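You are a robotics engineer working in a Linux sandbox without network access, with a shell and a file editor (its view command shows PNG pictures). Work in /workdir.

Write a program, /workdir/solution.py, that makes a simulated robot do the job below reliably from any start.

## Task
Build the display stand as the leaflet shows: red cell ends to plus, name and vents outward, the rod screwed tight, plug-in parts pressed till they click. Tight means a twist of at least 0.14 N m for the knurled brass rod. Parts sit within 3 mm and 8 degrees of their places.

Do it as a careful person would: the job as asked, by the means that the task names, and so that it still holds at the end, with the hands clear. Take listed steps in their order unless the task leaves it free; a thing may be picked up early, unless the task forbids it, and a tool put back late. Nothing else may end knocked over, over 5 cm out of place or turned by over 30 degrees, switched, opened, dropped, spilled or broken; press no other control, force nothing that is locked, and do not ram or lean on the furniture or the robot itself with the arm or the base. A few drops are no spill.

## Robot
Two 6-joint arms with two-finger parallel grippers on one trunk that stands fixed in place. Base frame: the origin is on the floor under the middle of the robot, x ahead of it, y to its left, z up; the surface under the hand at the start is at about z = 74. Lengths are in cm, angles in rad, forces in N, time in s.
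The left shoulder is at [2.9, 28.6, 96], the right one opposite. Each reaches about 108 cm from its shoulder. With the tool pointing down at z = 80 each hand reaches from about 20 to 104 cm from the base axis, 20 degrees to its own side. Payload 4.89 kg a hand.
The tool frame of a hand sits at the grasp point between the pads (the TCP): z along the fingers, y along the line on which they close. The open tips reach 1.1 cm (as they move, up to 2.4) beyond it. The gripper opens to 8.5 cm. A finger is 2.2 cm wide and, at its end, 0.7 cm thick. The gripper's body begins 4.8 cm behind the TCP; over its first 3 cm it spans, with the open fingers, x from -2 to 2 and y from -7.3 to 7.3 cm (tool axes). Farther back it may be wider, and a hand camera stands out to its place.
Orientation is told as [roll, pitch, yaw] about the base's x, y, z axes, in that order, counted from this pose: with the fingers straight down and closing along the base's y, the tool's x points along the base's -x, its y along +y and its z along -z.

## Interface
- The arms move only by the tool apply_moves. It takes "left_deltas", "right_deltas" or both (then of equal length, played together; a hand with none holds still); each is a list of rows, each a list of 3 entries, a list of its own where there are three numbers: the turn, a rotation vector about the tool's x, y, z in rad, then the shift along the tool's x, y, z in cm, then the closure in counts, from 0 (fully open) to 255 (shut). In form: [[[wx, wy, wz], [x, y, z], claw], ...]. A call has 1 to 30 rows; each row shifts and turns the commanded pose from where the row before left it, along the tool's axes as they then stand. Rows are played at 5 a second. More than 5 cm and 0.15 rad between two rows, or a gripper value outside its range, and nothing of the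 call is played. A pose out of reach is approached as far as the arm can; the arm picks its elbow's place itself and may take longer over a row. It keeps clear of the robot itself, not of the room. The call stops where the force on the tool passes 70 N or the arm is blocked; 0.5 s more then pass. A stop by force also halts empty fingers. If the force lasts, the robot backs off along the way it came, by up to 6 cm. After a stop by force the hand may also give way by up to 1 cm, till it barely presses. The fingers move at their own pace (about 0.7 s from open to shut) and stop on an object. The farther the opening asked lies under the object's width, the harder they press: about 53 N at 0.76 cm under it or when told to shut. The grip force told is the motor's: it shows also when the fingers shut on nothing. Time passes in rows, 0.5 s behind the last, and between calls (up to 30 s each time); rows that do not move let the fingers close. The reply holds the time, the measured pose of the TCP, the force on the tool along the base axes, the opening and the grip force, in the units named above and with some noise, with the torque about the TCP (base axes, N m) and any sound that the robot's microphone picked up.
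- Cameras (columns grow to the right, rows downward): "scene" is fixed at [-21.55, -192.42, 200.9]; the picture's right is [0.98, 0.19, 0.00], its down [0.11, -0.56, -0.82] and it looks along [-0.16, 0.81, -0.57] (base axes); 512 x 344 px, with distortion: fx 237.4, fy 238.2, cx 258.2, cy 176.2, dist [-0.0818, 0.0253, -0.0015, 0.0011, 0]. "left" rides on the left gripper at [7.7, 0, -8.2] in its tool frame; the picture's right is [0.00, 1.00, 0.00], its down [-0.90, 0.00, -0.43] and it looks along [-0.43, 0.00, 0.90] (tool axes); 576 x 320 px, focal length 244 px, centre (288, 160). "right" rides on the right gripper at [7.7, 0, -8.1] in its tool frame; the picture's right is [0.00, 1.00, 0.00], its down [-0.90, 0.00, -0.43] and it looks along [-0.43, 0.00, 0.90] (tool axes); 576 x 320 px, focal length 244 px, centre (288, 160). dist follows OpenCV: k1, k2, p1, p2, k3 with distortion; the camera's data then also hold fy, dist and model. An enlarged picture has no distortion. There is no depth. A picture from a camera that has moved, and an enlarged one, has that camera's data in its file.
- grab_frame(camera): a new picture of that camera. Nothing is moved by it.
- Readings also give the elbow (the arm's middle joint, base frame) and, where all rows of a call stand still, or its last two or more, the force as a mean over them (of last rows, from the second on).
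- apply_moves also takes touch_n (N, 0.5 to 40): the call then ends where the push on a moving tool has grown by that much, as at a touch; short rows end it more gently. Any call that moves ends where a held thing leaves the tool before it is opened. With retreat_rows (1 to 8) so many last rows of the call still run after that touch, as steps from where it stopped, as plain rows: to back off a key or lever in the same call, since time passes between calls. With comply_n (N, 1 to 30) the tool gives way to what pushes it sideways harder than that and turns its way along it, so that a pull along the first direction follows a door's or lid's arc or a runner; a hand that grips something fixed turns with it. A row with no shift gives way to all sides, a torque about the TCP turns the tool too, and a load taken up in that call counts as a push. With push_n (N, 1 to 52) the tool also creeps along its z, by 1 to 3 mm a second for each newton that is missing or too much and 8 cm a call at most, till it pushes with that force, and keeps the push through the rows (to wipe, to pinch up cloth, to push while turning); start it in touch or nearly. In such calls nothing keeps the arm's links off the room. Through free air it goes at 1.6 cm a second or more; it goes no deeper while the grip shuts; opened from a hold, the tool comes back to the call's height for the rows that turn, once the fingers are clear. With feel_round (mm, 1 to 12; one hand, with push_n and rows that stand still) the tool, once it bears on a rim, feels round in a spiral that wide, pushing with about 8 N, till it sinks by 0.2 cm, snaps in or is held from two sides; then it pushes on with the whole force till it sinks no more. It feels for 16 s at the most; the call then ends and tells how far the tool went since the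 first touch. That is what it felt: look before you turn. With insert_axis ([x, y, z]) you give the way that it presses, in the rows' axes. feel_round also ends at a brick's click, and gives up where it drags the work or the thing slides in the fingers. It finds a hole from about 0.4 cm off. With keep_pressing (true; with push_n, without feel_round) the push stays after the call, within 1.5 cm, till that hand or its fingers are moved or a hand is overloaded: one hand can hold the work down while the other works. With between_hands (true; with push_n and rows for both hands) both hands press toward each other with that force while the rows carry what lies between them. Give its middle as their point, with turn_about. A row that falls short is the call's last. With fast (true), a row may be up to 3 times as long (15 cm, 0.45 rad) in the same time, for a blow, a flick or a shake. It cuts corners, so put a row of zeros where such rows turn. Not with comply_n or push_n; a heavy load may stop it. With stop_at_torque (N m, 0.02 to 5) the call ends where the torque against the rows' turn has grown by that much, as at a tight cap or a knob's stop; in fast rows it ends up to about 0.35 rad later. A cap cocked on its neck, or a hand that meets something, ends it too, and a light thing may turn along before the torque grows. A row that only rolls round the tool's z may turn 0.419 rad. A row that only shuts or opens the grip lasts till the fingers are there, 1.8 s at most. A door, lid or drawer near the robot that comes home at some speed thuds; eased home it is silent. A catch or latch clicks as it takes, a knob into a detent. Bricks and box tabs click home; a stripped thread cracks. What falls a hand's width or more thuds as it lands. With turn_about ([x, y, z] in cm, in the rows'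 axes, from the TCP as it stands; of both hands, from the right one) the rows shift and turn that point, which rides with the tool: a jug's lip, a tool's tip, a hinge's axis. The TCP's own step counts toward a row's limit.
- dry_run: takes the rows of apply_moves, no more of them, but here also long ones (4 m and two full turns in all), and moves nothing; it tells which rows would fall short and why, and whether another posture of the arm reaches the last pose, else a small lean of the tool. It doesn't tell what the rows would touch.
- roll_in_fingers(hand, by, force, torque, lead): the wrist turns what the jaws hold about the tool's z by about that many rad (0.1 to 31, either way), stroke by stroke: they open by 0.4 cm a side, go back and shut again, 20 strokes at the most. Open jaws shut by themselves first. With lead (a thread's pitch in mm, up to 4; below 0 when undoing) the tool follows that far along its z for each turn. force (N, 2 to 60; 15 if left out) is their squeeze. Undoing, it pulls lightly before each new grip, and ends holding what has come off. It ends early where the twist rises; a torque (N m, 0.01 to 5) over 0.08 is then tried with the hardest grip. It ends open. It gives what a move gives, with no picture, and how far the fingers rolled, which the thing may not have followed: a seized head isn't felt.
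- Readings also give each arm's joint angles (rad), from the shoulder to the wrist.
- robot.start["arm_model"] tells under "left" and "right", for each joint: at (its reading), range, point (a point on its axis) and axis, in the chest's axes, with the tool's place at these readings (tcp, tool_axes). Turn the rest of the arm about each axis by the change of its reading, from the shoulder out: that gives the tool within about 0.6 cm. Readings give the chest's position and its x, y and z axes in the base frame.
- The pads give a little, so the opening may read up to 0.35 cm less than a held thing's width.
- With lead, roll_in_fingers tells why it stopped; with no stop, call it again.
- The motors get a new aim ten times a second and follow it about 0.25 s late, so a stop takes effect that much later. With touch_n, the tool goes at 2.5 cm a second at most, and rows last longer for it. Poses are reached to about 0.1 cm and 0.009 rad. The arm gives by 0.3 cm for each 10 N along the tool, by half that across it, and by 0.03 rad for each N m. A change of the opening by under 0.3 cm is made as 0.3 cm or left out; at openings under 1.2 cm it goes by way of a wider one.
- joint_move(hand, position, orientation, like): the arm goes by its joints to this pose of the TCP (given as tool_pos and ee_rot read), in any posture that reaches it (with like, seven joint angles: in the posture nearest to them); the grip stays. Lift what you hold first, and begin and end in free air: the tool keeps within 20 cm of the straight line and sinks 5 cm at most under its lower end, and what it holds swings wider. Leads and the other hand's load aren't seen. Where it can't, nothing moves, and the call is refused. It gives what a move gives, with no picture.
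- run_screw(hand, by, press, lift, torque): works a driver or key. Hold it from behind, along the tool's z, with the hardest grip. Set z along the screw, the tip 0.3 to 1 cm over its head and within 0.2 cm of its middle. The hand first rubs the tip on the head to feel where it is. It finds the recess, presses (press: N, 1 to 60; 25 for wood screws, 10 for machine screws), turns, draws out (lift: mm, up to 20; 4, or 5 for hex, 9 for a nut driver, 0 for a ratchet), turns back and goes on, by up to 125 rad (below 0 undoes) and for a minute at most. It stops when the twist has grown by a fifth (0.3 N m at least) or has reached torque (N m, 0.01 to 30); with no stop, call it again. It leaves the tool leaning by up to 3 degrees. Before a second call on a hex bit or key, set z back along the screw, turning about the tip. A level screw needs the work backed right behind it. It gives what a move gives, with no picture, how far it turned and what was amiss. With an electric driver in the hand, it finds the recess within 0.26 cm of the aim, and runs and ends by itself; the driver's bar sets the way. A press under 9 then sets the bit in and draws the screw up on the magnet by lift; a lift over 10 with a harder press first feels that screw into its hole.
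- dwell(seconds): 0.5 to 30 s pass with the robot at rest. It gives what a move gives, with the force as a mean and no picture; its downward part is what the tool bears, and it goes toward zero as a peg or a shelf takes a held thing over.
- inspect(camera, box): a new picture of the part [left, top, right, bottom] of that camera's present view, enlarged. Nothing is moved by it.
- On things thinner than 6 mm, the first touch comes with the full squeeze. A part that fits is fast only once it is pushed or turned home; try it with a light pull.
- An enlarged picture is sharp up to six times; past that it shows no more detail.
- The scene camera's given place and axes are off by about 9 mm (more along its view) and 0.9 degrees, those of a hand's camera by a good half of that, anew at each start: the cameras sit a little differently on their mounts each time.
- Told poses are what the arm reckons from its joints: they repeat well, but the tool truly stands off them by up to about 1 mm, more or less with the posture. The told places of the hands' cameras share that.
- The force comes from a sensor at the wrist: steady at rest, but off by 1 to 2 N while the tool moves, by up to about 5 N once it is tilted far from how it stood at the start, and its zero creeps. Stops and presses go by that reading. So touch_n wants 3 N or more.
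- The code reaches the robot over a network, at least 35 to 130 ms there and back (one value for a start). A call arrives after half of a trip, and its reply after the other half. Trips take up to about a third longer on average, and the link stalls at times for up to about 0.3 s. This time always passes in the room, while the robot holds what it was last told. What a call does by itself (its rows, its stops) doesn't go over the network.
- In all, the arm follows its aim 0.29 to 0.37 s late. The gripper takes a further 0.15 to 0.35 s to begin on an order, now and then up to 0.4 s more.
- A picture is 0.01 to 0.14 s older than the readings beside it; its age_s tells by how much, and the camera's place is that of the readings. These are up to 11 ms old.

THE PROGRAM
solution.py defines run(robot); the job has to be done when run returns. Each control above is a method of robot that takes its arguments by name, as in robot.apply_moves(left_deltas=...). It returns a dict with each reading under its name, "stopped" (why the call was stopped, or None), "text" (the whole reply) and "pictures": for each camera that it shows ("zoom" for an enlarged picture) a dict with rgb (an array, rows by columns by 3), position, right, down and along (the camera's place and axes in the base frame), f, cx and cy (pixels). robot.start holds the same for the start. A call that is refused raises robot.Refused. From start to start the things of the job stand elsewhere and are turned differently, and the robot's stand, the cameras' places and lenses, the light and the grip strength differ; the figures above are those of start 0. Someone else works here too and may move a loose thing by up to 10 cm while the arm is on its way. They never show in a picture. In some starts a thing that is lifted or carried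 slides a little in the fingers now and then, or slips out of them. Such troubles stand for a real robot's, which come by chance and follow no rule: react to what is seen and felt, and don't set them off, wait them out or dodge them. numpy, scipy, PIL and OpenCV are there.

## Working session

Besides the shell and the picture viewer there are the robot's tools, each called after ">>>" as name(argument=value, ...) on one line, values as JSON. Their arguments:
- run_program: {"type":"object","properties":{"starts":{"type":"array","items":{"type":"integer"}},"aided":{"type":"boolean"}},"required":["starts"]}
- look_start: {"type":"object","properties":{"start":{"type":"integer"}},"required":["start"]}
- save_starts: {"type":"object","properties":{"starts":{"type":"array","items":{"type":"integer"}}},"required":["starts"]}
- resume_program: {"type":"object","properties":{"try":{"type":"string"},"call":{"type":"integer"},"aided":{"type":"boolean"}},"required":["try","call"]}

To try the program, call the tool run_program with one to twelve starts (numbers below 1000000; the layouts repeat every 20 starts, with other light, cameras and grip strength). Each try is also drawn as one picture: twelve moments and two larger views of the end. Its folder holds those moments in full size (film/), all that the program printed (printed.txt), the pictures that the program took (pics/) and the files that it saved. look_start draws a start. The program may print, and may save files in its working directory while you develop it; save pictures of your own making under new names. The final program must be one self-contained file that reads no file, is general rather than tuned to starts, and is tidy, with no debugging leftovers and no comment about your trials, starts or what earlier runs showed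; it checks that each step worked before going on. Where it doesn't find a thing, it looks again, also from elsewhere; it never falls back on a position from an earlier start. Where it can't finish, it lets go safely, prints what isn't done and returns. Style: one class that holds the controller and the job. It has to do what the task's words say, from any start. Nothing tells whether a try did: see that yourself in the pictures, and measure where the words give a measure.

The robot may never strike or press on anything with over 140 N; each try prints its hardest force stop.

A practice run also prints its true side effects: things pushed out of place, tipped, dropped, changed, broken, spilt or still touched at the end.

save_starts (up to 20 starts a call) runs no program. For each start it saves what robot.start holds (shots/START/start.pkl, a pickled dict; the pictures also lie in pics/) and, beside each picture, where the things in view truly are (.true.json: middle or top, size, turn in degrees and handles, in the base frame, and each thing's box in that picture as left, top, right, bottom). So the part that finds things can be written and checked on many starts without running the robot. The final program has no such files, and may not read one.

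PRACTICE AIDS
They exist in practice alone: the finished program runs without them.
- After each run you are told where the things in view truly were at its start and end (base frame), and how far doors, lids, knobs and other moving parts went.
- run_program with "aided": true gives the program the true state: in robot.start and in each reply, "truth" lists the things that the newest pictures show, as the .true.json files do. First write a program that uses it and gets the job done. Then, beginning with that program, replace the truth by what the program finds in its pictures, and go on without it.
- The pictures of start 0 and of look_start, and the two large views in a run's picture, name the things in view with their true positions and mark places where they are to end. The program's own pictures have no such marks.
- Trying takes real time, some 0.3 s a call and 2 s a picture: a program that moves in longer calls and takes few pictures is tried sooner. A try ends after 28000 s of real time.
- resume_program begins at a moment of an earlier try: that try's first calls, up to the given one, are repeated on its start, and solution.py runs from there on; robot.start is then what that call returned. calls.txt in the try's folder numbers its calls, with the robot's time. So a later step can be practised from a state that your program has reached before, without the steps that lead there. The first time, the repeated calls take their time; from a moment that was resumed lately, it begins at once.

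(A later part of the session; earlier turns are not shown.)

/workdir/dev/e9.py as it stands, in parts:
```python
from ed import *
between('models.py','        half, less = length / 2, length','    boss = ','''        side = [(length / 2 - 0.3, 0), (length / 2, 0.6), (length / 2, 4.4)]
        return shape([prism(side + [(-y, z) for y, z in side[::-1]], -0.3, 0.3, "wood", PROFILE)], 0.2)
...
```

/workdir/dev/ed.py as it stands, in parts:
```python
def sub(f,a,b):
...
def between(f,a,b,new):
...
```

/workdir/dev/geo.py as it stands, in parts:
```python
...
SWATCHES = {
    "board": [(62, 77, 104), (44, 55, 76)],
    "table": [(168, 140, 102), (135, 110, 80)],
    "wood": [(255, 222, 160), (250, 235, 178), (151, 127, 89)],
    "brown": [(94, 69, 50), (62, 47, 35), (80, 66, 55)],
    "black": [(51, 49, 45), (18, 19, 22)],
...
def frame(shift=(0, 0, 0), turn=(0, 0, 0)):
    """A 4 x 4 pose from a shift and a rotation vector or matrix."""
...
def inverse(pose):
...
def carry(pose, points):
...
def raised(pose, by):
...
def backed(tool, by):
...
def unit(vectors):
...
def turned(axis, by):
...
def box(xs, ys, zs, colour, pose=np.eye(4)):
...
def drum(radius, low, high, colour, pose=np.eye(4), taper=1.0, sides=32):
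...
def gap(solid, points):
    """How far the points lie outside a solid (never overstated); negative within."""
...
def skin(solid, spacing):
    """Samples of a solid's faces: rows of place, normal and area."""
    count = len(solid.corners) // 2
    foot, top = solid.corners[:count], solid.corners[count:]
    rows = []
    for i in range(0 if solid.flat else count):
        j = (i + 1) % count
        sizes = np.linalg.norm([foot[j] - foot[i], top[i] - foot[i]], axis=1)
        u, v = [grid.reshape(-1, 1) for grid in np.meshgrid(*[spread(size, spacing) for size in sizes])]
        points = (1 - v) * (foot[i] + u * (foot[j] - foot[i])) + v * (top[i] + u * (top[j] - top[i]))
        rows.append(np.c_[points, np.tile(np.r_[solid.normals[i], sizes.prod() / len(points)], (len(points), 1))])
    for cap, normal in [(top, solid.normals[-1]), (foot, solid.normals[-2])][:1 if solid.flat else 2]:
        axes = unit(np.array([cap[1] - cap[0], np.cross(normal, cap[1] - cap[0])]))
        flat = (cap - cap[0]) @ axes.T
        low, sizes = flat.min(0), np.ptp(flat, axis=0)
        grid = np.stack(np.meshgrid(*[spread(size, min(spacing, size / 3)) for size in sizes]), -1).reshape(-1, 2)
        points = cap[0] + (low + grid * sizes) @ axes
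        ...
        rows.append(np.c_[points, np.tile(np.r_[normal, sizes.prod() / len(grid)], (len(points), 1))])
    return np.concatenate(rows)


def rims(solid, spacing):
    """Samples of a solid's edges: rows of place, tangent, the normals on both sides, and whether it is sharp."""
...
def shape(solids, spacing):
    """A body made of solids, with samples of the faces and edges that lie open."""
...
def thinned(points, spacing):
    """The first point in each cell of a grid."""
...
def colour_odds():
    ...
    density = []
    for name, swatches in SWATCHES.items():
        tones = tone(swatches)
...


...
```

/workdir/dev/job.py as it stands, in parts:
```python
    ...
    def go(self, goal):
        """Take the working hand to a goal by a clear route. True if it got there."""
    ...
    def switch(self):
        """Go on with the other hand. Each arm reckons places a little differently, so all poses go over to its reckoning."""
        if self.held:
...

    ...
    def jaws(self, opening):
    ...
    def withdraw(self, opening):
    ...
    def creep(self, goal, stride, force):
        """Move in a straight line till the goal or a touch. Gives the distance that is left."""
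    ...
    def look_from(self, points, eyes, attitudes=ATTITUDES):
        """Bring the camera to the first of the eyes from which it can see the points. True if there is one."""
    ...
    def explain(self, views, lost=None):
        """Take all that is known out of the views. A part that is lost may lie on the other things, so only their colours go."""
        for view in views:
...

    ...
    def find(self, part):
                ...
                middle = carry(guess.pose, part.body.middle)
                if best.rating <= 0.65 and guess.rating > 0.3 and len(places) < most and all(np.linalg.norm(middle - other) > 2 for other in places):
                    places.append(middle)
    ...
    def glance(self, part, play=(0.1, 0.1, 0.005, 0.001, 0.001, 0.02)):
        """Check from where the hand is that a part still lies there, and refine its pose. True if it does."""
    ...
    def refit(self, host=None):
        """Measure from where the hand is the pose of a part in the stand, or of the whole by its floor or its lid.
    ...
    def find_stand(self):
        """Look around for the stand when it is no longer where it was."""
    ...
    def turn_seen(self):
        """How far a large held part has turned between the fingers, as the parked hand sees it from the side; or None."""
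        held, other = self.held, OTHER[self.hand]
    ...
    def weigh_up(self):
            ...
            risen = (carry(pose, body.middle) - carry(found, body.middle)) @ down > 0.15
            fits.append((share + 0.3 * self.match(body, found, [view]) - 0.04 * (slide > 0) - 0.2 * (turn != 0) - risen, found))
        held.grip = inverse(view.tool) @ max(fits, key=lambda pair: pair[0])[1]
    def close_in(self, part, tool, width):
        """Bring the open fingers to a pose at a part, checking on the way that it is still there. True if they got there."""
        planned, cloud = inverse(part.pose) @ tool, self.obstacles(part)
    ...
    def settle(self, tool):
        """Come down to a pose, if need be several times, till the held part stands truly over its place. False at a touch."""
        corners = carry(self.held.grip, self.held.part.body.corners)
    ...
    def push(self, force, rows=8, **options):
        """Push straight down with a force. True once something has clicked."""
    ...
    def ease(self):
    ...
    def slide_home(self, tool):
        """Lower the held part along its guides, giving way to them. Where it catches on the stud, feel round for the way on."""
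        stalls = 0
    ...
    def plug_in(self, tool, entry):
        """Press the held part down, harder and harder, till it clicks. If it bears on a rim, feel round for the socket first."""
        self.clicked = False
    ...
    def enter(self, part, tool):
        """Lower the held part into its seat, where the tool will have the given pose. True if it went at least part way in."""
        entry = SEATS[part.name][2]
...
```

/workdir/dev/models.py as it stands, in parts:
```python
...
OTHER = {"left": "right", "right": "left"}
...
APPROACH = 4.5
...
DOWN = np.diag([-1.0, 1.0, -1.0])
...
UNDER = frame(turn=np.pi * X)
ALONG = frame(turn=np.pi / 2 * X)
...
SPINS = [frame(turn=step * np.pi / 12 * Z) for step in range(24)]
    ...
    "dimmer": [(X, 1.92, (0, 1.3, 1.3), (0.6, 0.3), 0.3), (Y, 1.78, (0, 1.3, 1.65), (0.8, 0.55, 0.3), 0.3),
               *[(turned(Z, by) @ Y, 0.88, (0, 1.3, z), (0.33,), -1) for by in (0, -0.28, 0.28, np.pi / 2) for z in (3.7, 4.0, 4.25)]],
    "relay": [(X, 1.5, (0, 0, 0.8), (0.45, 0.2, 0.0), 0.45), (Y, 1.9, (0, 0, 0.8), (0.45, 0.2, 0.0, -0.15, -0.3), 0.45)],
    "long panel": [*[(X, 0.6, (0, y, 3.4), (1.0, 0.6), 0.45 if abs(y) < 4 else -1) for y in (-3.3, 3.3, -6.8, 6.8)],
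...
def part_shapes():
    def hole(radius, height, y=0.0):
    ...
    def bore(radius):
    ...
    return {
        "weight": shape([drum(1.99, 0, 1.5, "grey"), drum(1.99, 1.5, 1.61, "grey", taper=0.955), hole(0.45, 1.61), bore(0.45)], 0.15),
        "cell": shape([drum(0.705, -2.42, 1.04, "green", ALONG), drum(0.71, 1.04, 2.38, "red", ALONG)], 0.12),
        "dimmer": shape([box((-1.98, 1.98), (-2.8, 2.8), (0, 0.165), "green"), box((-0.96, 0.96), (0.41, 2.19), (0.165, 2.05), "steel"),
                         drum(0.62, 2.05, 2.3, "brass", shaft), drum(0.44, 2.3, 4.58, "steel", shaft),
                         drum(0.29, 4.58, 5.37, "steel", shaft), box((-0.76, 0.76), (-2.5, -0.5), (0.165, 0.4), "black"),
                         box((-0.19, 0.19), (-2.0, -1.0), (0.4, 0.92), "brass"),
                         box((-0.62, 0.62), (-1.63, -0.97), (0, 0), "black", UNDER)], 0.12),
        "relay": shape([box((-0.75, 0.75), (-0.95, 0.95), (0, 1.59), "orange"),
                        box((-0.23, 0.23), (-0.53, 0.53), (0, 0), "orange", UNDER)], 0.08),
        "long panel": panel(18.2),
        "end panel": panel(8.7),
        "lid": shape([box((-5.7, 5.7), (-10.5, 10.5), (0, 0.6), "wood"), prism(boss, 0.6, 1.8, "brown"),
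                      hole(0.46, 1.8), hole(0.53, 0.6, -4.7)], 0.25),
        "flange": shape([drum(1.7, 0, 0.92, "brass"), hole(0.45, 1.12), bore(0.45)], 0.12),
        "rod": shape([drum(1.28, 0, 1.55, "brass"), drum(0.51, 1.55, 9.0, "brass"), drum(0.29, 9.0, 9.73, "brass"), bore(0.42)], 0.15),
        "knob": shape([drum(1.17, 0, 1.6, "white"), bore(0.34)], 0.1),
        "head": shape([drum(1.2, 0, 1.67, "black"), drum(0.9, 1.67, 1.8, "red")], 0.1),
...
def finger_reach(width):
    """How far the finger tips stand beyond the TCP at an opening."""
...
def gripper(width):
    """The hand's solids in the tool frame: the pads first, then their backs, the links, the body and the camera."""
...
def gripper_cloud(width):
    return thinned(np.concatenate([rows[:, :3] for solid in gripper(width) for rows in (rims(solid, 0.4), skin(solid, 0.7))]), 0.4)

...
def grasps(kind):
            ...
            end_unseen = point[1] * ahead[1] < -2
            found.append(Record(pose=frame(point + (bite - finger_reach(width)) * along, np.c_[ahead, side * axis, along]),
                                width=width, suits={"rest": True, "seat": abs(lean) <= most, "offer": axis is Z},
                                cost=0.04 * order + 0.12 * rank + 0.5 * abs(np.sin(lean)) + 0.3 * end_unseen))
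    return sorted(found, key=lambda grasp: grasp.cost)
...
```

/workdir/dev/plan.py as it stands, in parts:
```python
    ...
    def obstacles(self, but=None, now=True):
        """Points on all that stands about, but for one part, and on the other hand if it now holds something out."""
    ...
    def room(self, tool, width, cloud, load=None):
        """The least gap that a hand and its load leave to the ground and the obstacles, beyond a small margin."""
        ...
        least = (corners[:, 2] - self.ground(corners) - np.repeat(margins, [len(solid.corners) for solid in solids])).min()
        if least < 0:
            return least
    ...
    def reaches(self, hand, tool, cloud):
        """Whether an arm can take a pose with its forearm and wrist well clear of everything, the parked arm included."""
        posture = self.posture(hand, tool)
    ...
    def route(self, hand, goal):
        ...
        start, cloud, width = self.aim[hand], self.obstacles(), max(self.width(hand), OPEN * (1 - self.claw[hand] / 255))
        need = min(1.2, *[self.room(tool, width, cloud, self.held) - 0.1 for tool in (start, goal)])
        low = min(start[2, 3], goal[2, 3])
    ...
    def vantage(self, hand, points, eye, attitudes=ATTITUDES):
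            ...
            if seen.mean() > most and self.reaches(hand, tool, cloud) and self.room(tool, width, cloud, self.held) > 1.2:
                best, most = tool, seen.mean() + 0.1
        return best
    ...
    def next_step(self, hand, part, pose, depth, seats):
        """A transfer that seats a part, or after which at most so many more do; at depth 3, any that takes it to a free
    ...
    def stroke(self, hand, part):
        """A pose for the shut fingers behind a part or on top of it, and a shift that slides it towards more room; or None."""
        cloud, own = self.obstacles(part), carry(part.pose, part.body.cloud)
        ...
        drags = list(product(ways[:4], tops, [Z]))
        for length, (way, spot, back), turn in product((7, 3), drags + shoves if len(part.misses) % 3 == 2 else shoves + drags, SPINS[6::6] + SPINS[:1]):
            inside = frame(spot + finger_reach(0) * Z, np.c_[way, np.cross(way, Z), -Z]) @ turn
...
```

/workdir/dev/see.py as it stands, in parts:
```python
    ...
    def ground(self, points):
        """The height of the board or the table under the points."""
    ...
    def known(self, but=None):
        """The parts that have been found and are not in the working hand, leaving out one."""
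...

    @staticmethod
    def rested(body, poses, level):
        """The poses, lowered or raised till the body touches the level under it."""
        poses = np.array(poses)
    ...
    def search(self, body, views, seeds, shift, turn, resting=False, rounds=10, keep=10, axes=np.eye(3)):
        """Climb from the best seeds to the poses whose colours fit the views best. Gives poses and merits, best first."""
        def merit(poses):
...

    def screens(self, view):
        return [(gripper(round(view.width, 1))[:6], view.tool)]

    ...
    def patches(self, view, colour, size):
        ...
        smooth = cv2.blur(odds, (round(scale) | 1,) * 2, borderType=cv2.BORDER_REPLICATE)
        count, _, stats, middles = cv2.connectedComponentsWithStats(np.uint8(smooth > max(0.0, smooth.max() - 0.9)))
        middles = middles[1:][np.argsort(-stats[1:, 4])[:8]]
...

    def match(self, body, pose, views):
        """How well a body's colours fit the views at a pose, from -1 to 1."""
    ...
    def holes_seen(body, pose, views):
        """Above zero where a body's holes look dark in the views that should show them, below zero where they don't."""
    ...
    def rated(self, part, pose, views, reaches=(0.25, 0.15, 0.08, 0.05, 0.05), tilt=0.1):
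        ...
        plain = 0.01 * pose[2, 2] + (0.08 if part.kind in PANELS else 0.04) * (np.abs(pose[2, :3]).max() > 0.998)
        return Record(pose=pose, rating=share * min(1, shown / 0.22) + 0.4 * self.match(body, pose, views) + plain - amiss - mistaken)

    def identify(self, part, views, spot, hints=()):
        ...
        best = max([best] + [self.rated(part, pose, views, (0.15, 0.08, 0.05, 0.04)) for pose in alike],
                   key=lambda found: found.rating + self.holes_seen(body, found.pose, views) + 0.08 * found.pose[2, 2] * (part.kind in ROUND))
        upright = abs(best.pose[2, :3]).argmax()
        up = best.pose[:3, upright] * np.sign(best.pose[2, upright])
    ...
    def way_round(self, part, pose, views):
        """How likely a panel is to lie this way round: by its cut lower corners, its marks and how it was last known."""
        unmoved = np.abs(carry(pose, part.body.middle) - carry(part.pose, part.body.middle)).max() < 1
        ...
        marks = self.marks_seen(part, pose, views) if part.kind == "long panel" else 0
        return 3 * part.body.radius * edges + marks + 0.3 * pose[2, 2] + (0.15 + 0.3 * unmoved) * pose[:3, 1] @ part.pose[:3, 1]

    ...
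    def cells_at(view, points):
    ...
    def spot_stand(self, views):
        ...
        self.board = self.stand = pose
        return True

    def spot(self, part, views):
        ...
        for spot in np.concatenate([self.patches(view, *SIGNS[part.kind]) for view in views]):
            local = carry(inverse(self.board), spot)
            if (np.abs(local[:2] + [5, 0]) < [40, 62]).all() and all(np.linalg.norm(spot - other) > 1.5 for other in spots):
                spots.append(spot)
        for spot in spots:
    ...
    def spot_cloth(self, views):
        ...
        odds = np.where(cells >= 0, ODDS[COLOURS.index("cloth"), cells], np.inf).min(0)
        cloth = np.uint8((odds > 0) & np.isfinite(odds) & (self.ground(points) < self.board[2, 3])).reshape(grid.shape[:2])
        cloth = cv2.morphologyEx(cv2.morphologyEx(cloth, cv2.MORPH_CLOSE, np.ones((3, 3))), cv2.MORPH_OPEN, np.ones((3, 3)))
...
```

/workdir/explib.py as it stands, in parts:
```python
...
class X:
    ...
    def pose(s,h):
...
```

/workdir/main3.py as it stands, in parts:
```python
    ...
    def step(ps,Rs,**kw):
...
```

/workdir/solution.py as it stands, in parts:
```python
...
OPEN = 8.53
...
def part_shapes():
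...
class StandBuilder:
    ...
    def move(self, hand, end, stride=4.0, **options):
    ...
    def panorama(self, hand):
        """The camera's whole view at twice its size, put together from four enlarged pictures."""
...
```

```bash
cd /workdir/dev; cat > e10.py <<'E'
from ed import *
sub('models.py','''               *[(turned(Z, by) @ Y, 0.88, (0, 1.3, z), (0.33,), -1) for by in (0, -0.28, 0.28, np.pi / 2) for z in (3.7, 4.0, 4.25)]],''',
'''               *[(turned(Z, by) @ Y, 0.88, (0, 1.3, z), (0.33,), -1)
                 for by in (0, -0.28, 0.28, np.pi / 2) for z in (3.7, 4.0, 4.25)]],''')
between('models.py','        "weight": shape([drum(1.99','        "relay": shape','''        "weight": shape([drum(1.99, 0, 1.5, "grey"), drum(1.99, 1.5, 1.61, "grey", taper=0.955),
                         hole(0.45, 1.61), bore(0.45)], 0.15),
        "cell": shape([drum(0.705, -2.42, 1.04, "green", ALONG), drum(0.71, 1.04, 2.38, "red", ALONG)], 0.12),
        "dimmer": shape([box((-1.98, 1.98), (-2.8, 2.8), (0, 0.165), "green"),
                         box((-0.96, 0.96), (0.41, 2.19), (0.165, 2.05), "steel"),
                         drum(0.62, 2.05, 2.3, "brass", shaft),
                         drum(0.44, 2.3, 4.58, "steel", shaft),
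                         drum(0.29, 4.58, 5.37, "steel", shaft),
                         box((-0.76, 0.76), (-2.5, -0.5), (0.165, 0.4), "black"),
                         box((-0.19, 0.19), (-2.0, -1.0), (0.4, 0.92), "brass"),
                         box((-0.62, 0.62), (-1.63, -0.97), (0, 0), "black", UNDER)], 0.12),
''')
sub('models.py','''drum(0.51, 1.55, 9.0, "brass"), drum(0.29''','''drum(0.51, 1.55, 9.0, "brass"),
                      drum(0.29''')
sub('models.py','''    return thinned(np.concatenate([rows[:, :3] for solid in gripper(width) for rows in (rims(solid, 0.4), skin(solid, 0.7))]), 0.4)''',
'''    samples = [rows[:, :3] for solid in gripper(width) for rows in (rims(solid, 0.4), skin(solid, 0.7))]
    return thinned(np.concatenate(samples), 0.4)''')
sub('models.py','''            found.append(Record(pose=frame(point + (bite - finger_reach(width)) * along, np.c_[ahead, side * axis, along]),
                                width=width, suits={"rest": True, "seat": abs(lean) <= most, "offer": axis is Z},
''','''            pose = frame(point + (bite - finger_reach(width)) * along, np.c_[ahead, side * axis, along])
            found.append(Record(pose=pose, width=width,
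                                suits={"rest": True, "seat": abs(lean) <= most, "offer": axis is Z},
''')
sub('see.py','Climb from the best seeds to the poses whose colours fit the views best. Gives poses and merits, best first.','Climb from the best seeds to poses whose colours fit the views. Gives poses and merits, best first.')
sub('see.py','''        return Record(pose=pose, rating=share * min(1, shown / 0.22) + 0.4 * self.match(body, pose, views) + plain - amiss - mistaken)''',
'''        looks = share * min(1, shown / 0.22) + 0.4 * self.match(body, pose, views)
        return Record(pose=pose, rating=looks + plain - amiss - mistaken)''')
sub('see.py','''key=lambda found: found.rating + self.holes_seen(body, found.pose, views) + 0.08''','''key=lambda found: found.rating + self.holes_seen(body, found.pose, views)
                   + 0.08''')
sub('see.py','How likely a panel is to lie this way round: by its cut lower corners, its marks and how it was last known.','How likely a panel is to lie this way round: by its cut lower corners, its marks and its last pose.')
sub('see.py','''        return 3 * part.body.radius * edges + marks + 0.3 * pose[2, 2] + (0.15 + 0.3 * unmoved) * pose[:3, 1] @ part.pose[:3, 1]''',
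'''        as_before = (0.15 + 0.3 * unmoved) * pose[:3, 1] @ part.pose[:3, 1]
        return 3 * part.body.radius * edges + marks + 0.3 * pose[2, 2] + as_before''')
sub('see.py','''        cloth = np.uint8((odds > 0) & np.isfinite(odds) & (self.ground(points) < self.board[2, 3])).reshape(grid.shape[:2])''',
'''        beside = self.ground(points) < self.board[2, 3]
        cloth = np.uint8((odds > 0) & np.isfinite(odds) & beside).reshape(grid.shape[:2])''')
sub('see.py','count, _, stats, middles = cv2.connectedComponentsWithStats','_, _, stats, middles = cv2.connectedComponentsWithStats')
sub('see.py','''    def screens(self, view):
''','''    @staticmethod
    def screens(view):
''')
sub('see.py','''    def match(self, body, pose, views):''','''    @staticmethod
    def match(body, pose, views):''')
sub('geo.py','for name, swatches in SWATCHES.items():','for swatches in SWATCHES.values():')
sub('plan.py','Whether an arm can take a pose with its forearm and wrist well clear of everything, the parked arm included.','Whether an arm can take a pose with its forearm and wrist well clear of the things and the parked arm.')
sub('plan.py','A pose for the shut fingers behind a part or on top of it, and a shift that slides it towards more room; or None.','A pose for the shut fingers behind or on a part, and a shift that slides it towards more room; or None.')
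sub('plan.py','''        for length, (way, spot, back), turn in product((7, 3), drags + shoves if len(part.misses) % 3 == 2 else shoves + drags, SPINS[6::6] + SPINS[:1]):''',
'''        strokes = drags + shoves if len(part.misses) % 3 == 2 else shoves + drags
        for length, (way, spot, back), turn in product((7, 3), strokes, SPINS[6::6] + SPINS[:1]):''')
sub('job.py','Go on with the other hand. Each arm reckons places a little differently, so all poses go over to its reckoning.','Go on with the other hand. The arms reckon places a little differently, so all poses are converted.')
sub('job.py','Take all that is known out of the views. A part that is lost may lie on the other things, so only their colours go.','Take the known things out of the views; only their colours if a lost part may lie on them.')
sub('job.py','''                if best.rating <= 0.65 and guess.rating > 0.3 and len(places) < most and all(np.linalg.norm(middle - other) > 2 for other in places):''',
'''                fresh = all(np.linalg.norm(middle - other) > 2 for other in places)
                if best.rating <= 0.65 and guess.rating > 0.3 and len(places) < most and fresh:''')
sub('job.py','How far a large held part has turned between the fingers, as the parked hand sees it from the side; or None.','How far a large held part has turned between the fingers, as the parked hand sees it; or None.')
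sub('job.py','''            fits.append((share + 0.3 * self.match(body, found, [view]) - 0.04 * (slide > 0) - 0.2 * (turn != 0) - risen, found))''',
'''            unlikely = 0.04 * (slide > 0) + 0.2 * (turn != 0) + risen
            fits.append((share + 0.3 * self.match(body, found, [view]) - unlikely, found))''')
sub('job.py','Bring the open fingers to a pose at a part, checking on the way that it is still there. True if they got there.','Bring the fingers to a pose at a part, checking on the way that it is still there. True on arrival.')
sub('job.py','Come down to a pose, if need be several times, till the held part stands truly over its place. False at a touch.','Come down to a pose, again if need be, till the held part stands truly over its place. False at a touch.')
sub('job.py','Lower the held part along its guides, giving way to them. Where it catches on the stud, feel round for the way on.','Lower the held part along its guides, giving way to them. If it catches on the stud, feel for the way on.')
sub('job.py','Press the held part down, harder and harder, till it clicks. If it bears on a rim, feel round for the socket first.','Press the held part down, ever harder, till it clicks. If it bears on a rim, feel for the socket first.')
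sub('job.py','Lower the held part into its seat, where the tool will have the given pose. True if it went at least part way in.','Lower the held part into its seat, where the tool has the given pose. True if it went part way in.')
E
python3 e10.py && python3 wrap.py w; tail -c 30 geo.py | od -c | tail -3; head -c 10 models.py | od -c; diff <(cat bak8/{geo,models,ctrl,see,plan,job}.py) <(cat {geo,models,ctrl,see,plan,job}.py) | grep '^>' | awk 'length<75' | head -70
```

```text
0000000   m   (   1   )  \n  \n  \n   O   D   D   S       =       c   o
0000020   l   o   u   r   _   o   d   d   s   (   )  \n  \n  \n
0000036
0000000  \n  \n   #       T   h   e       k   i
0000012
>         rows.append(np.c_[points,
>                   colours=np.array(colours)[some],
>                                   borderMode=cv2.BORDER_REPLICATE)
>     for swatches in SWATCHES.values():
>                    key=lambda pair: abs(pair[0]) + abs(pair[1]))
>          (np.pi, 0.1), (0, 0.4)]
>           for hand, side in SIDE.items()}
>          "weight": [Z, X],
>               "long panel": SPINS[:1],
>                *[(turned(Z, by) @ Y, 0.88, (0, 1.3, z), (0.33,), -1)
>     "relay": [(X, 1.5, (0, 0, 0.8), (0.45, 0.2, 0.0), 0.45),
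>     "rod": [(X, 1.02, (0, 0, 7.4), (2.0, 1.5), 0.01),
>               "flange": [np.pi * X]}
>                    for end in (-1, 1)]
>                        for clip in (-1, 1)]
>             for y in (22.1, 25.9)]
>             (1.8, -2.37)]
>                          hole(0.45, 1.61), bore(0.45)], 0.15),
>                          drum(0.62, 2.05, 2.3, "brass", shaft),
>                          drum(0.44, 2.3, 4.58, "steel", shaft),
>                          drum(0.29, 4.58, 5.37, "steel", shaft),
>                for side in (-1, 1)]
>                for side in (-1, 1)]
>                      box((-5.9, -3), (-2, 2), (-12.6, -8.1), "black"),
>     return thinned(np.concatenate(samples), 0.4)
>             found.append(Record(pose=pose, width=width,
>                              np.ones((round(view.focal / 25) | 1,) * 2))
>                                corners[:, 2].max())
>     @staticmethod
>     def screens(view):
>             axes=np.eye(3)):
>                                     offsets * view.focal])
>     @staticmethod
>     def match(body, pose, views):
>                                   for size in (0.5, 1.5)]
>                       for solid in solids]
>                        for other in self.known(part)
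>                          key=lambda found: found.rating)
>                    + 0.08 * found.pose[2, 2] * (part.kind in ROUND))
>                                  self.around(part, level))[0]
>                               for heading in (-0.5, 0, 0.5)])
>                                             for view in near) ** 0.5
>         beside = self.ground(points) < self.board[2, 3]
>                                  np.ones((3, 3)))
>             legs = [self.line(hand, a, b, 2.5 if self.held else 4.0)
>                    for pose in poses[:-1]):
>             if cost < enough and all(self.reaches(hand, each, cloud)
>         cost = 0.08 * np.linalg.norm(grid - carry(self.stand, -12 * X),
>                  for target in targets]
>                                      for each in (hand, OTHER[hand])):
>                    for hand in HANDS):
>                                           for each in path):
>                  for share in np.arange(1, count + 1) / count]
>         return next(([self.panorama(self.hand)]
>                     for less in (0, 0.2, 0.4)]
>                      for heading in (-0.5, 0, 0.5)]
>                          axes=tool[:3, :3])
>             unlikely = 0.04 * (slide > 0) + 0.2 * (turn != 0) + risen
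>         spare = next((spare for spare in (2.0, 1.4)
>         self.play(hand, [self.aim[hand]] * rows, push_n=force,
>             if part.kind != "lid" and not self.refit(self.parts["lid"]
>                 part.fast = self.push(5) or any(self.push(force)
```

```bash
cd /workdir/dev; cat > e11.py <<'E'
from ed import *
s=open('geo.py').read().rstrip('\n')+'\n'; open('geo.py','w').write(s)
s=open('models.py').read().lstrip('\n'); open('models.py','w').write('\n'+s)
between('plan.py','        cost = 0.08 * np.linalg.norm(grid','        order, spots','''        cost = 0.08 * np.linalg.norm(grid - carry(self.stand, -12 * X), axis=1)
        cost += 0.05 * np.linalg.norm(grid - part.pose[:3, 3], axis=1)
''')
between('plan.py','            if cost < enough and all(self.reaches','                best, enough = Record(tool','''            stops = (tool, backed(tool, APPROACH), raised(tool, rise))
            if cost < enough and all(self.reaches(hand, each, cloud) for each in stops):
''')
between('plan.py','                if depth == 3 or any(','                    return step','''                onward = (self.next_step(each, part, step.goal, depth - 1, seats) for each in (hand, OTHER[hand]))
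                if depth == 3 or any(onward):
''')
between('plan.py','            if tool is not inside and all(','                return Record(tool=tool, shift','''            clear = (self.room(each, 0, cloud) > 0 and self.reaches(hand, each, cloud) for each in path)
            if tool is not inside and all(clear):
''')
between('job.py','        attitudes = [(0, pitch)]','    def survey','''        ahead = turned(Y, pitch) @ DOWN @ self.mount[self.hand][:3, 2]
        for eye in eyes:
            if self.look_from(eye + 30 * ahead[None], [eye], [(0, pitch)]):
                return [self.panorama(self.hand)]
        return []

''')
between('job.py','            if part.kind != "lid" and not self.refit(','                self.find_stand()\n                continue','''            landmark = self.parts["lid"] if self.parts["rod"].seated else None
            if part.kind != "lid" and not self.refit(landmark) and not again:
''')
between('job.py','                part.fast = self.push(5) or','                self.ease()\n            self.withdraw(grasp.width','''                clicked = any(self.push(force) for force in (5, 25, 40, 52))
                part.fast = clicked or self.reply[self.hand + "_force"][2] > 45
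''')
between('job.py','        spare = next((spare','        self.jaws(width and','''        way_in = [backed(tool, by) for by in (0, 2, APPROACH)]
        spares = (spare for spare in (2.0, 1.4) if min(self.room(each, width + spare, cloud) for each in way_in) > 0)
        spare = next(spares, 0.8)
''')
between('job.py','                    moved = np.linalg.norm(stroke.shift)','                    self.withdraw(0)','''                    left = self.creep(frame(stroke.shift) @ self.aim[hand], 0.3, 4 + 8 * stroke.on_top)
                    part.pose = frame(stroke.shift - left * unit(stroke.shift)) @ part.pose
''')
between('see.py','                    found[-1].rating *=','        return sorted(found, key=lambda each','''                    in_view = max(np.mean(self.cells_at(view, carry(pose, body.skin)) >= 0) for view in near)
                    found[-1].rating *= in_view ** 0.5
''')
between('see.py','        cloth = cv2.morphologyEx(cv2','        heights = np.minimum(1.6','''        for operation in (cv2.MORPH_CLOSE, cv2.MORPH_OPEN):
            cloth = cv2.morphologyEx(cloth, operation, np.ones((3, 3)))
''')
between('see.py','        mistaken = any(','        shown = np.mean([len(outline','''        mistaken = any(gap(solid, carry(inverse(other.pose) @ pose, body.middle[None]))[0] < 0
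                       for other in self.known(part) for solid in other.body.solids
                       if solid.colour == body.solids[0].colour)
''')
between('models.py','RESTS = {','ROUND = ','''RESTS = {"lid": [Z], "relay": [Z, X, Y], "cell": [Z], "head": [Z, X, -Z], "flange": [Z, X], "rod": [Z, (1, 0, -0.1)],
         "weight": [Z, X], "dimmer": [Z, (1, 0, -0.33), (-1, 0, -0.33), (0, -1, -0.22), (0, 1, -0.7)], "knob": [Z, X],
         "long panel": [Z, X], "end panel": [Z, X, Y]}
''')
between('models.py','SYMMETRIES = {','# Ways to hold','''SYMMETRIES = {"weight": SPINS + [frame((0, 0, 1.61), np.pi * X) @ spin for spin in SPINS],
              "cell": [frame(turn=step * np.pi / 24 * Y) for step in range(48)],
              "dimmer": SPINS[:1], "relay": SPINS[::12], "long panel": SPINS[:1], "end panel": SPINS[::12],
              "lid": SPINS[:1], "flange": SPINS, "rod": SPINS, "knob": SPINS, "head": SPINS}
''')
E
python3 e11.py && python3 wrap.py w; python3 mk.py final; awk 'length>120' ../solution.py | wc -l;  diff <(cat bak8/{geo,models,ctrl,see,plan,job}.py) <(cat {geo,models,ctrl,see,plan,job}.py) | grep -v '^<' | grep -v '^---' | sed 's/^[0-9].*/--/' | sed -n '1,30p;95,290p' | grep -v '"""' | uniq | cut -c2-
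```

```text
0
-
         rows.append(np.c_[points,
                           np.tile(np.r_[unit(b - a), one, other, solid.flat or one @ other < 0.9], (len(points), 1))])
-
                   skin=places, outward=outward, shown=shown * (faces[:, 6] / odds)[some],
                   colours=np.array(colours)[some],
-
         strip = strip + cv2.remap(view.image, grid[..., 0], grid[..., 1], cv2.INTER_LINEAR,
                                   borderMode=cv2.BORDER_REPLICATE)
-
     for swatches in SWATCHES.values():
-
 ATTITUDES = sorted(product((0, -0.8, 0.8, -1.6, 1.6, -2.4, 2.4), (0, -0.3, 0.35, -0.6, 0.7)),
                    key=lambda pair: abs(pair[0]) + abs(pair[1]))
-
 SIDES = [(np.pi - 1.1, 0.45), (np.pi, 0.8), (np.pi + 1.1, 0.45), (np.pi + 2.2, 0.6), (np.pi - 2.2, 0.6),
          (np.pi, 0.1), (0, 0.4)]
-
 PARKED = {hand: frame((45, 48 * side, 108), turned(Z, -0.95 * side) @ turned(Y, -0.8) @ DOWN)
           for hand, side in SIDE.items()}
-
 RESTS = {"lid": [Z], "relay": [Z, X, Y], "cell": [Z], "head": [Z, X, -Z], "flange": [Z, X], "rod": [Z, (1, 0, -0.1)],
          "weight": [Z, X], "dimmer": [Z, (1, 0, -0.33), (-1, 0, -0.33), (0, -1, -0.22), (0, 1, -0.7)], "knob": [Z, X],
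-
 SYMMETRIES = {"weight": SPINS + [frame((0, 0, 1.61), np.pi * X) @ spin for spin in SPINS],
               "cell": [frame(turn=step * np.pi / 24 * Y) for step in range(48)],
               "dimmer": SPINS[:1], "relay": SPINS[::12], "long panel": SPINS[:1], "end panel": SPINS[::12],
               "lid": SPINS[:1], "flange": SPINS, "rod": SPINS, "knob": SPINS, "head": SPINS}
-
                 slopes.append(np.c_[push, np.cross(points - middle - change[:3], push), -pull, -np.cross(local, pull),
                                     offsets * view.focal])
-
                 step = -np.linalg.solve(slopes.T @ (slopes * trust[:, None]) + stiffness,
                                         slopes.T @ (trust * misses) + stiffness @ change)
-
         _, _, stats, middles = cv2.connectedComponentsWithStats(np.uint8(smooth > max(0.0, smooth.max() - 0.9)))
-
     @staticmethod
     def match(body, pose, views):
-
                 inside, around = [brightness(view, carry(pose, middle + size * (hole.corners - middle)))
                                   for size in (0.5, 1.5)]
-
             depths = [-gap(solid, carry(inverse(place) @ pose, body.cloud)).min() for solids, place in around
                       for solid in solids]
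-
         mistaken = any(gap(solid, carry(inverse(other.pose) @ pose, body.middle[None]))[0] < 0
                        for other in self.known(part) for solid in other.body.solids
                        if solid.colour == body.solids[0].colour)
-
         looks = share * min(1, shown / 0.22) + 0.4 * self.match(body, pose, views)
         return Record(pose=pose, rating=looks + plain - amiss - mistaken)
-
             better = max((self.rated(part, best.pose @ nudge, views) for nudge in nudges(part.kind)),
                          key=lambda found: found.rating)
-
                    key=lambda found: found.rating + self.holes_seen(body, found.pose, views)
                    + 0.08 * found.pose[2, 2] * (part.kind in ROUND))
-
             best.pose = self.fit(body, level, views, [0.1, 0.1, 0.05, 1e-4, 1e-4, 0.05], (0.08, 0.05, 0.04),
                                  self.around(part, level))[0]
-
         as_before = (0.15 + 0.3 * unmoved) * pose[:3, 1] @ part.pose[:3, 1]
         return 3 * part.body.radius * edges + marks + 0.3 * pose[2, 2] + as_before
-
             seeds = np.array([frame(spot + [x, y, -1], heading * Z) for x in (-3, 0, 3) for y in (-6, -3, 0, 3, 6)
                               for heading in (-0.5, 0, 0.5)])
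-
             if (np.abs(local[:2] + [5, 0]) < [40, 62]).all() and all(np.linalg.norm(spot - other) > 1.5
                                                                      for other in spots):
-
                     in_view = max(np.mean(self.cells_at(view, carry(pose, body.skin)) >= 0) for view in near)
                     found[-1].rating *= in_view ** 0.5
-
         beside = self.ground(points) < self.board[2, 3]
         cloth = np.uint8((odds > 0) & np.isfinite(odds) & beside).reshape(grid.shape[:2])
         for operation in (cv2.MORPH_CLOSE, cv2.MORPH_OPEN):
             cloth = cv2.morphologyEx(cloth, operation, np.ones((3, 3)))
-
         least = (corners[:, 2] - self.ground(corners) - np.repeat(margins,
                                                                   [len(solid.corners) for solid in solids])).min()
-
             least = min(least, (corners[:, 2] - self.ground(corners)).min(),
                         *[gap(solid, near).min(initial=9) for solid in load.part.body.solids])
-
         start, cloud, width = self.aim[hand], self.obstacles(), max(self.width(hand),
                                                                     OPEN * (1 - self.claw[hand] / 255))
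-
             legs = [self.line(hand, a, b, 2.5 if self.held else 4.0)
                     for a, b in zip(stops, stops[1:]) if not np.allclose(a, b)]
-
             if all(self.reaches(hand, pose, cloud) and self.room(pose, width, cloud, self.held) > need
                    for pose in poses[:-1]):
-
             if seen.mean() > most and self.reaches(hand, tool, cloud) and self.room(tool, width, cloud,
                                                                                     self.held) > 1.2:
-
             stops = (tool, backed(tool, APPROACH), raised(tool, rise))
             if cost < enough and all(self.reaches(hand, each, cloud) for each in stops):
-
         cost = 0.08 * np.linalg.norm(grid - carry(self.stand, -12 * X), axis=1)
         cost += 0.05 * np.linalg.norm(grid - part.pose[:3, 3], axis=1)
-
         steps = [self.transfer(hand, part, source, self.reacher(hand, part, target, LIFT), purpose)
                  for target in targets]
-
                 onward = (self.next_step(each, part, step.goal, depth - 1, seats) for each in (hand, OTHER[hand]))
                 if depth == 3 or any(onward):
-
         if not any(seats[hand](number) for number, grasp in enumerate(grasps(part.kind)) if grasp.suits["seat"]
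                    for hand in HANDS):
-
         strokes = drags + shoves if len(part.misses) % 3 == 2 else shoves + drags
         for length, (way, spot, back), turn in product((7, 3), strokes, SPINS[6::6] + SPINS[:1]):
-
             clear = (self.room(each, 0, cloud) > 0 and self.reaches(hand, each, cloud) for each in path)
             if tool is not inside and all(clear):
-
         poses = [frame(start[:3, 3] + share * shift, start[:3, :3] @ turned(turn, share))
                  for share in np.arange(1, count + 1) / count]
-
         for eye in eyes:
             if self.look_from(eye + 30 * ahead[None], [eye], [(0, pitch)]):
                 return [self.panorama(self.hand)]
         return []
-
             eyes = [middle + (24 + radius / 2) * bearing(np.pi + (azimuth - np.pi) * (1 - less), slant + less / 2)
                     for less in (0, 0.2, 0.4)]
-
                 fresh = all(np.linalg.norm(middle - other) > 2 for other in places)
                 if best.rating <= 0.65 and guess.rating > 0.3 and len(places) < most and fresh:
-
             seeds = [last @ frame((x, y, 0), heading * Z) for x, y in product(range(-12, 13, 3), repeat=2)
                      for heading in (-0.5, 0, 0.5)]
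-
         fits = [self.fit(body, raised(tool @ swivel(turn) @ held.grip, -slide), [view], play, reaches, screens,
                          axes=tool[:3, :3])
-
             unlikely = 0.04 * (slide > 0) + 0.2 * (turn != 0) + risen
             fits.append((share + 0.3 * self.match(body, found, [view]) - unlikely, found))
-
         way_in = [backed(tool, by) for by in (0, 2, APPROACH)]
         spares = (spare for spare in (2.0, 1.4) if min(self.room(each, width + spare, cloud) for each in way_in) > 0)
         spare = next(spares, 0.8)
-
         if self.creep(backed(tool, 0.8), 0.45, 8) < 0.3 and self.creep(tool, 0.15, 5) < 0.2 and (not width
                                                                                                  or self.glance(part)):
-
         self.play(hand, [self.aim[hand]] * rows, push_n=force,
                   insert_axis=(-Z @ self.aim[hand][:3, :3]).tolist(), **options)
-
             landmark = self.parts["lid"] if self.parts["rod"].seated else None
             if part.kind != "lid" and not self.refit(landmark) and not again:
-
                 clicked = any(self.push(force) for force in (5, 25, 40, 52))
                 part.fast = clicked or self.reply[self.hand + "_force"][2] > 45
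-
                     left = self.creep(frame(stroke.shift) @ self.aim[hand], 0.3, 4 + 8 * stroke.on_top)
                     part.pose = frame(stroke.shift - left * unit(stroke.shift)) @ part.pose
```

```bash
cd /workdir/dev; cat > e12.py <<'E'
from ed import *
between('geo.py','        rows.append(np.c_[points,\n','    return np.concatenate(rows)\n\n\ndef spread','''        sharp = solid.flat or one @ other < 0.9
        rows.append(np.c_[points, np.tile(np.r_[unit(b - a), one, other, sharp], (len(points), 1))])
''')
between('see.py','            local = carry(inverse(self.board), spot)\n            if (np.abs','                spots.append(spot)','''            on_table = (np.abs(carry(inverse(self.board), spot)[:2] + [5, 0]) < [40, 62]).all()
            if on_table and all(np.linalg.norm(spot - other) > 1.5 for other in spots):
''')
between('plan.py','        least = (corners[:, 2] - self.ground(corners) - np.repeat','        if least < 0','''        counts = [len(solid.corners) for solid in solids]
        least = (corners[:, 2] - self.ground(corners) - np.repeat(margins, counts)).min()
''')
between('plan.py','        start, cloud, width = self.aim[hand]','        need = min(1.2','''        start, cloud = self.aim[hand], self.obstacles()
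        width = max(self.width(hand), OPEN * (1 - self.claw[hand] / 255))
''')
between('plan.py','            if seen.mean() > most and','                best, most = tool','''            better = seen.mean() > most
            if better and self.reaches(hand, tool, cloud) and self.room(tool, width, cloud, self.held) > 1.2:
''')
between('job.py','        if self.creep(backed(tool, 0.8), 0.45, 8)','            return True\n        self.move(self.hand, backed(tool, APPROACH)','''        arrived = self.creep(backed(tool, 0.8), 0.45, 8) < 0.3 and self.creep(tool, 0.15, 5) < 0.2
        if arrived and (not width or self.glance(part)):
''')
E
python3 e12.py && python3 wrap.py w; python3 mk.py final; awk 'length>120' ../solution.py | wc -l; cd ..; export OMP_NUM_THREADS=1; python3 -c "
import solution as s; print(len(s.part_shapes()))"; grep -n "^ODDS" -A6 solution.py; cp solution.py dev/final_a.py
```

```text
0
11
297:ODDS = colour_odds()
298-
299-# The kit, in cm. The stand's frame lies under the middle of its floor, with the front at -x and the cells at +y.
300-# A part's frame lies under its middle as it stands when seated; a cell's lies in its middle, red end to -y.
301-# A long panel bears its name or its vents on the face at -x.
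302-BOARD = ((-13.5, 18.5), (-40.0, 40.0))
303-BOARD_THICK = 0.9
```

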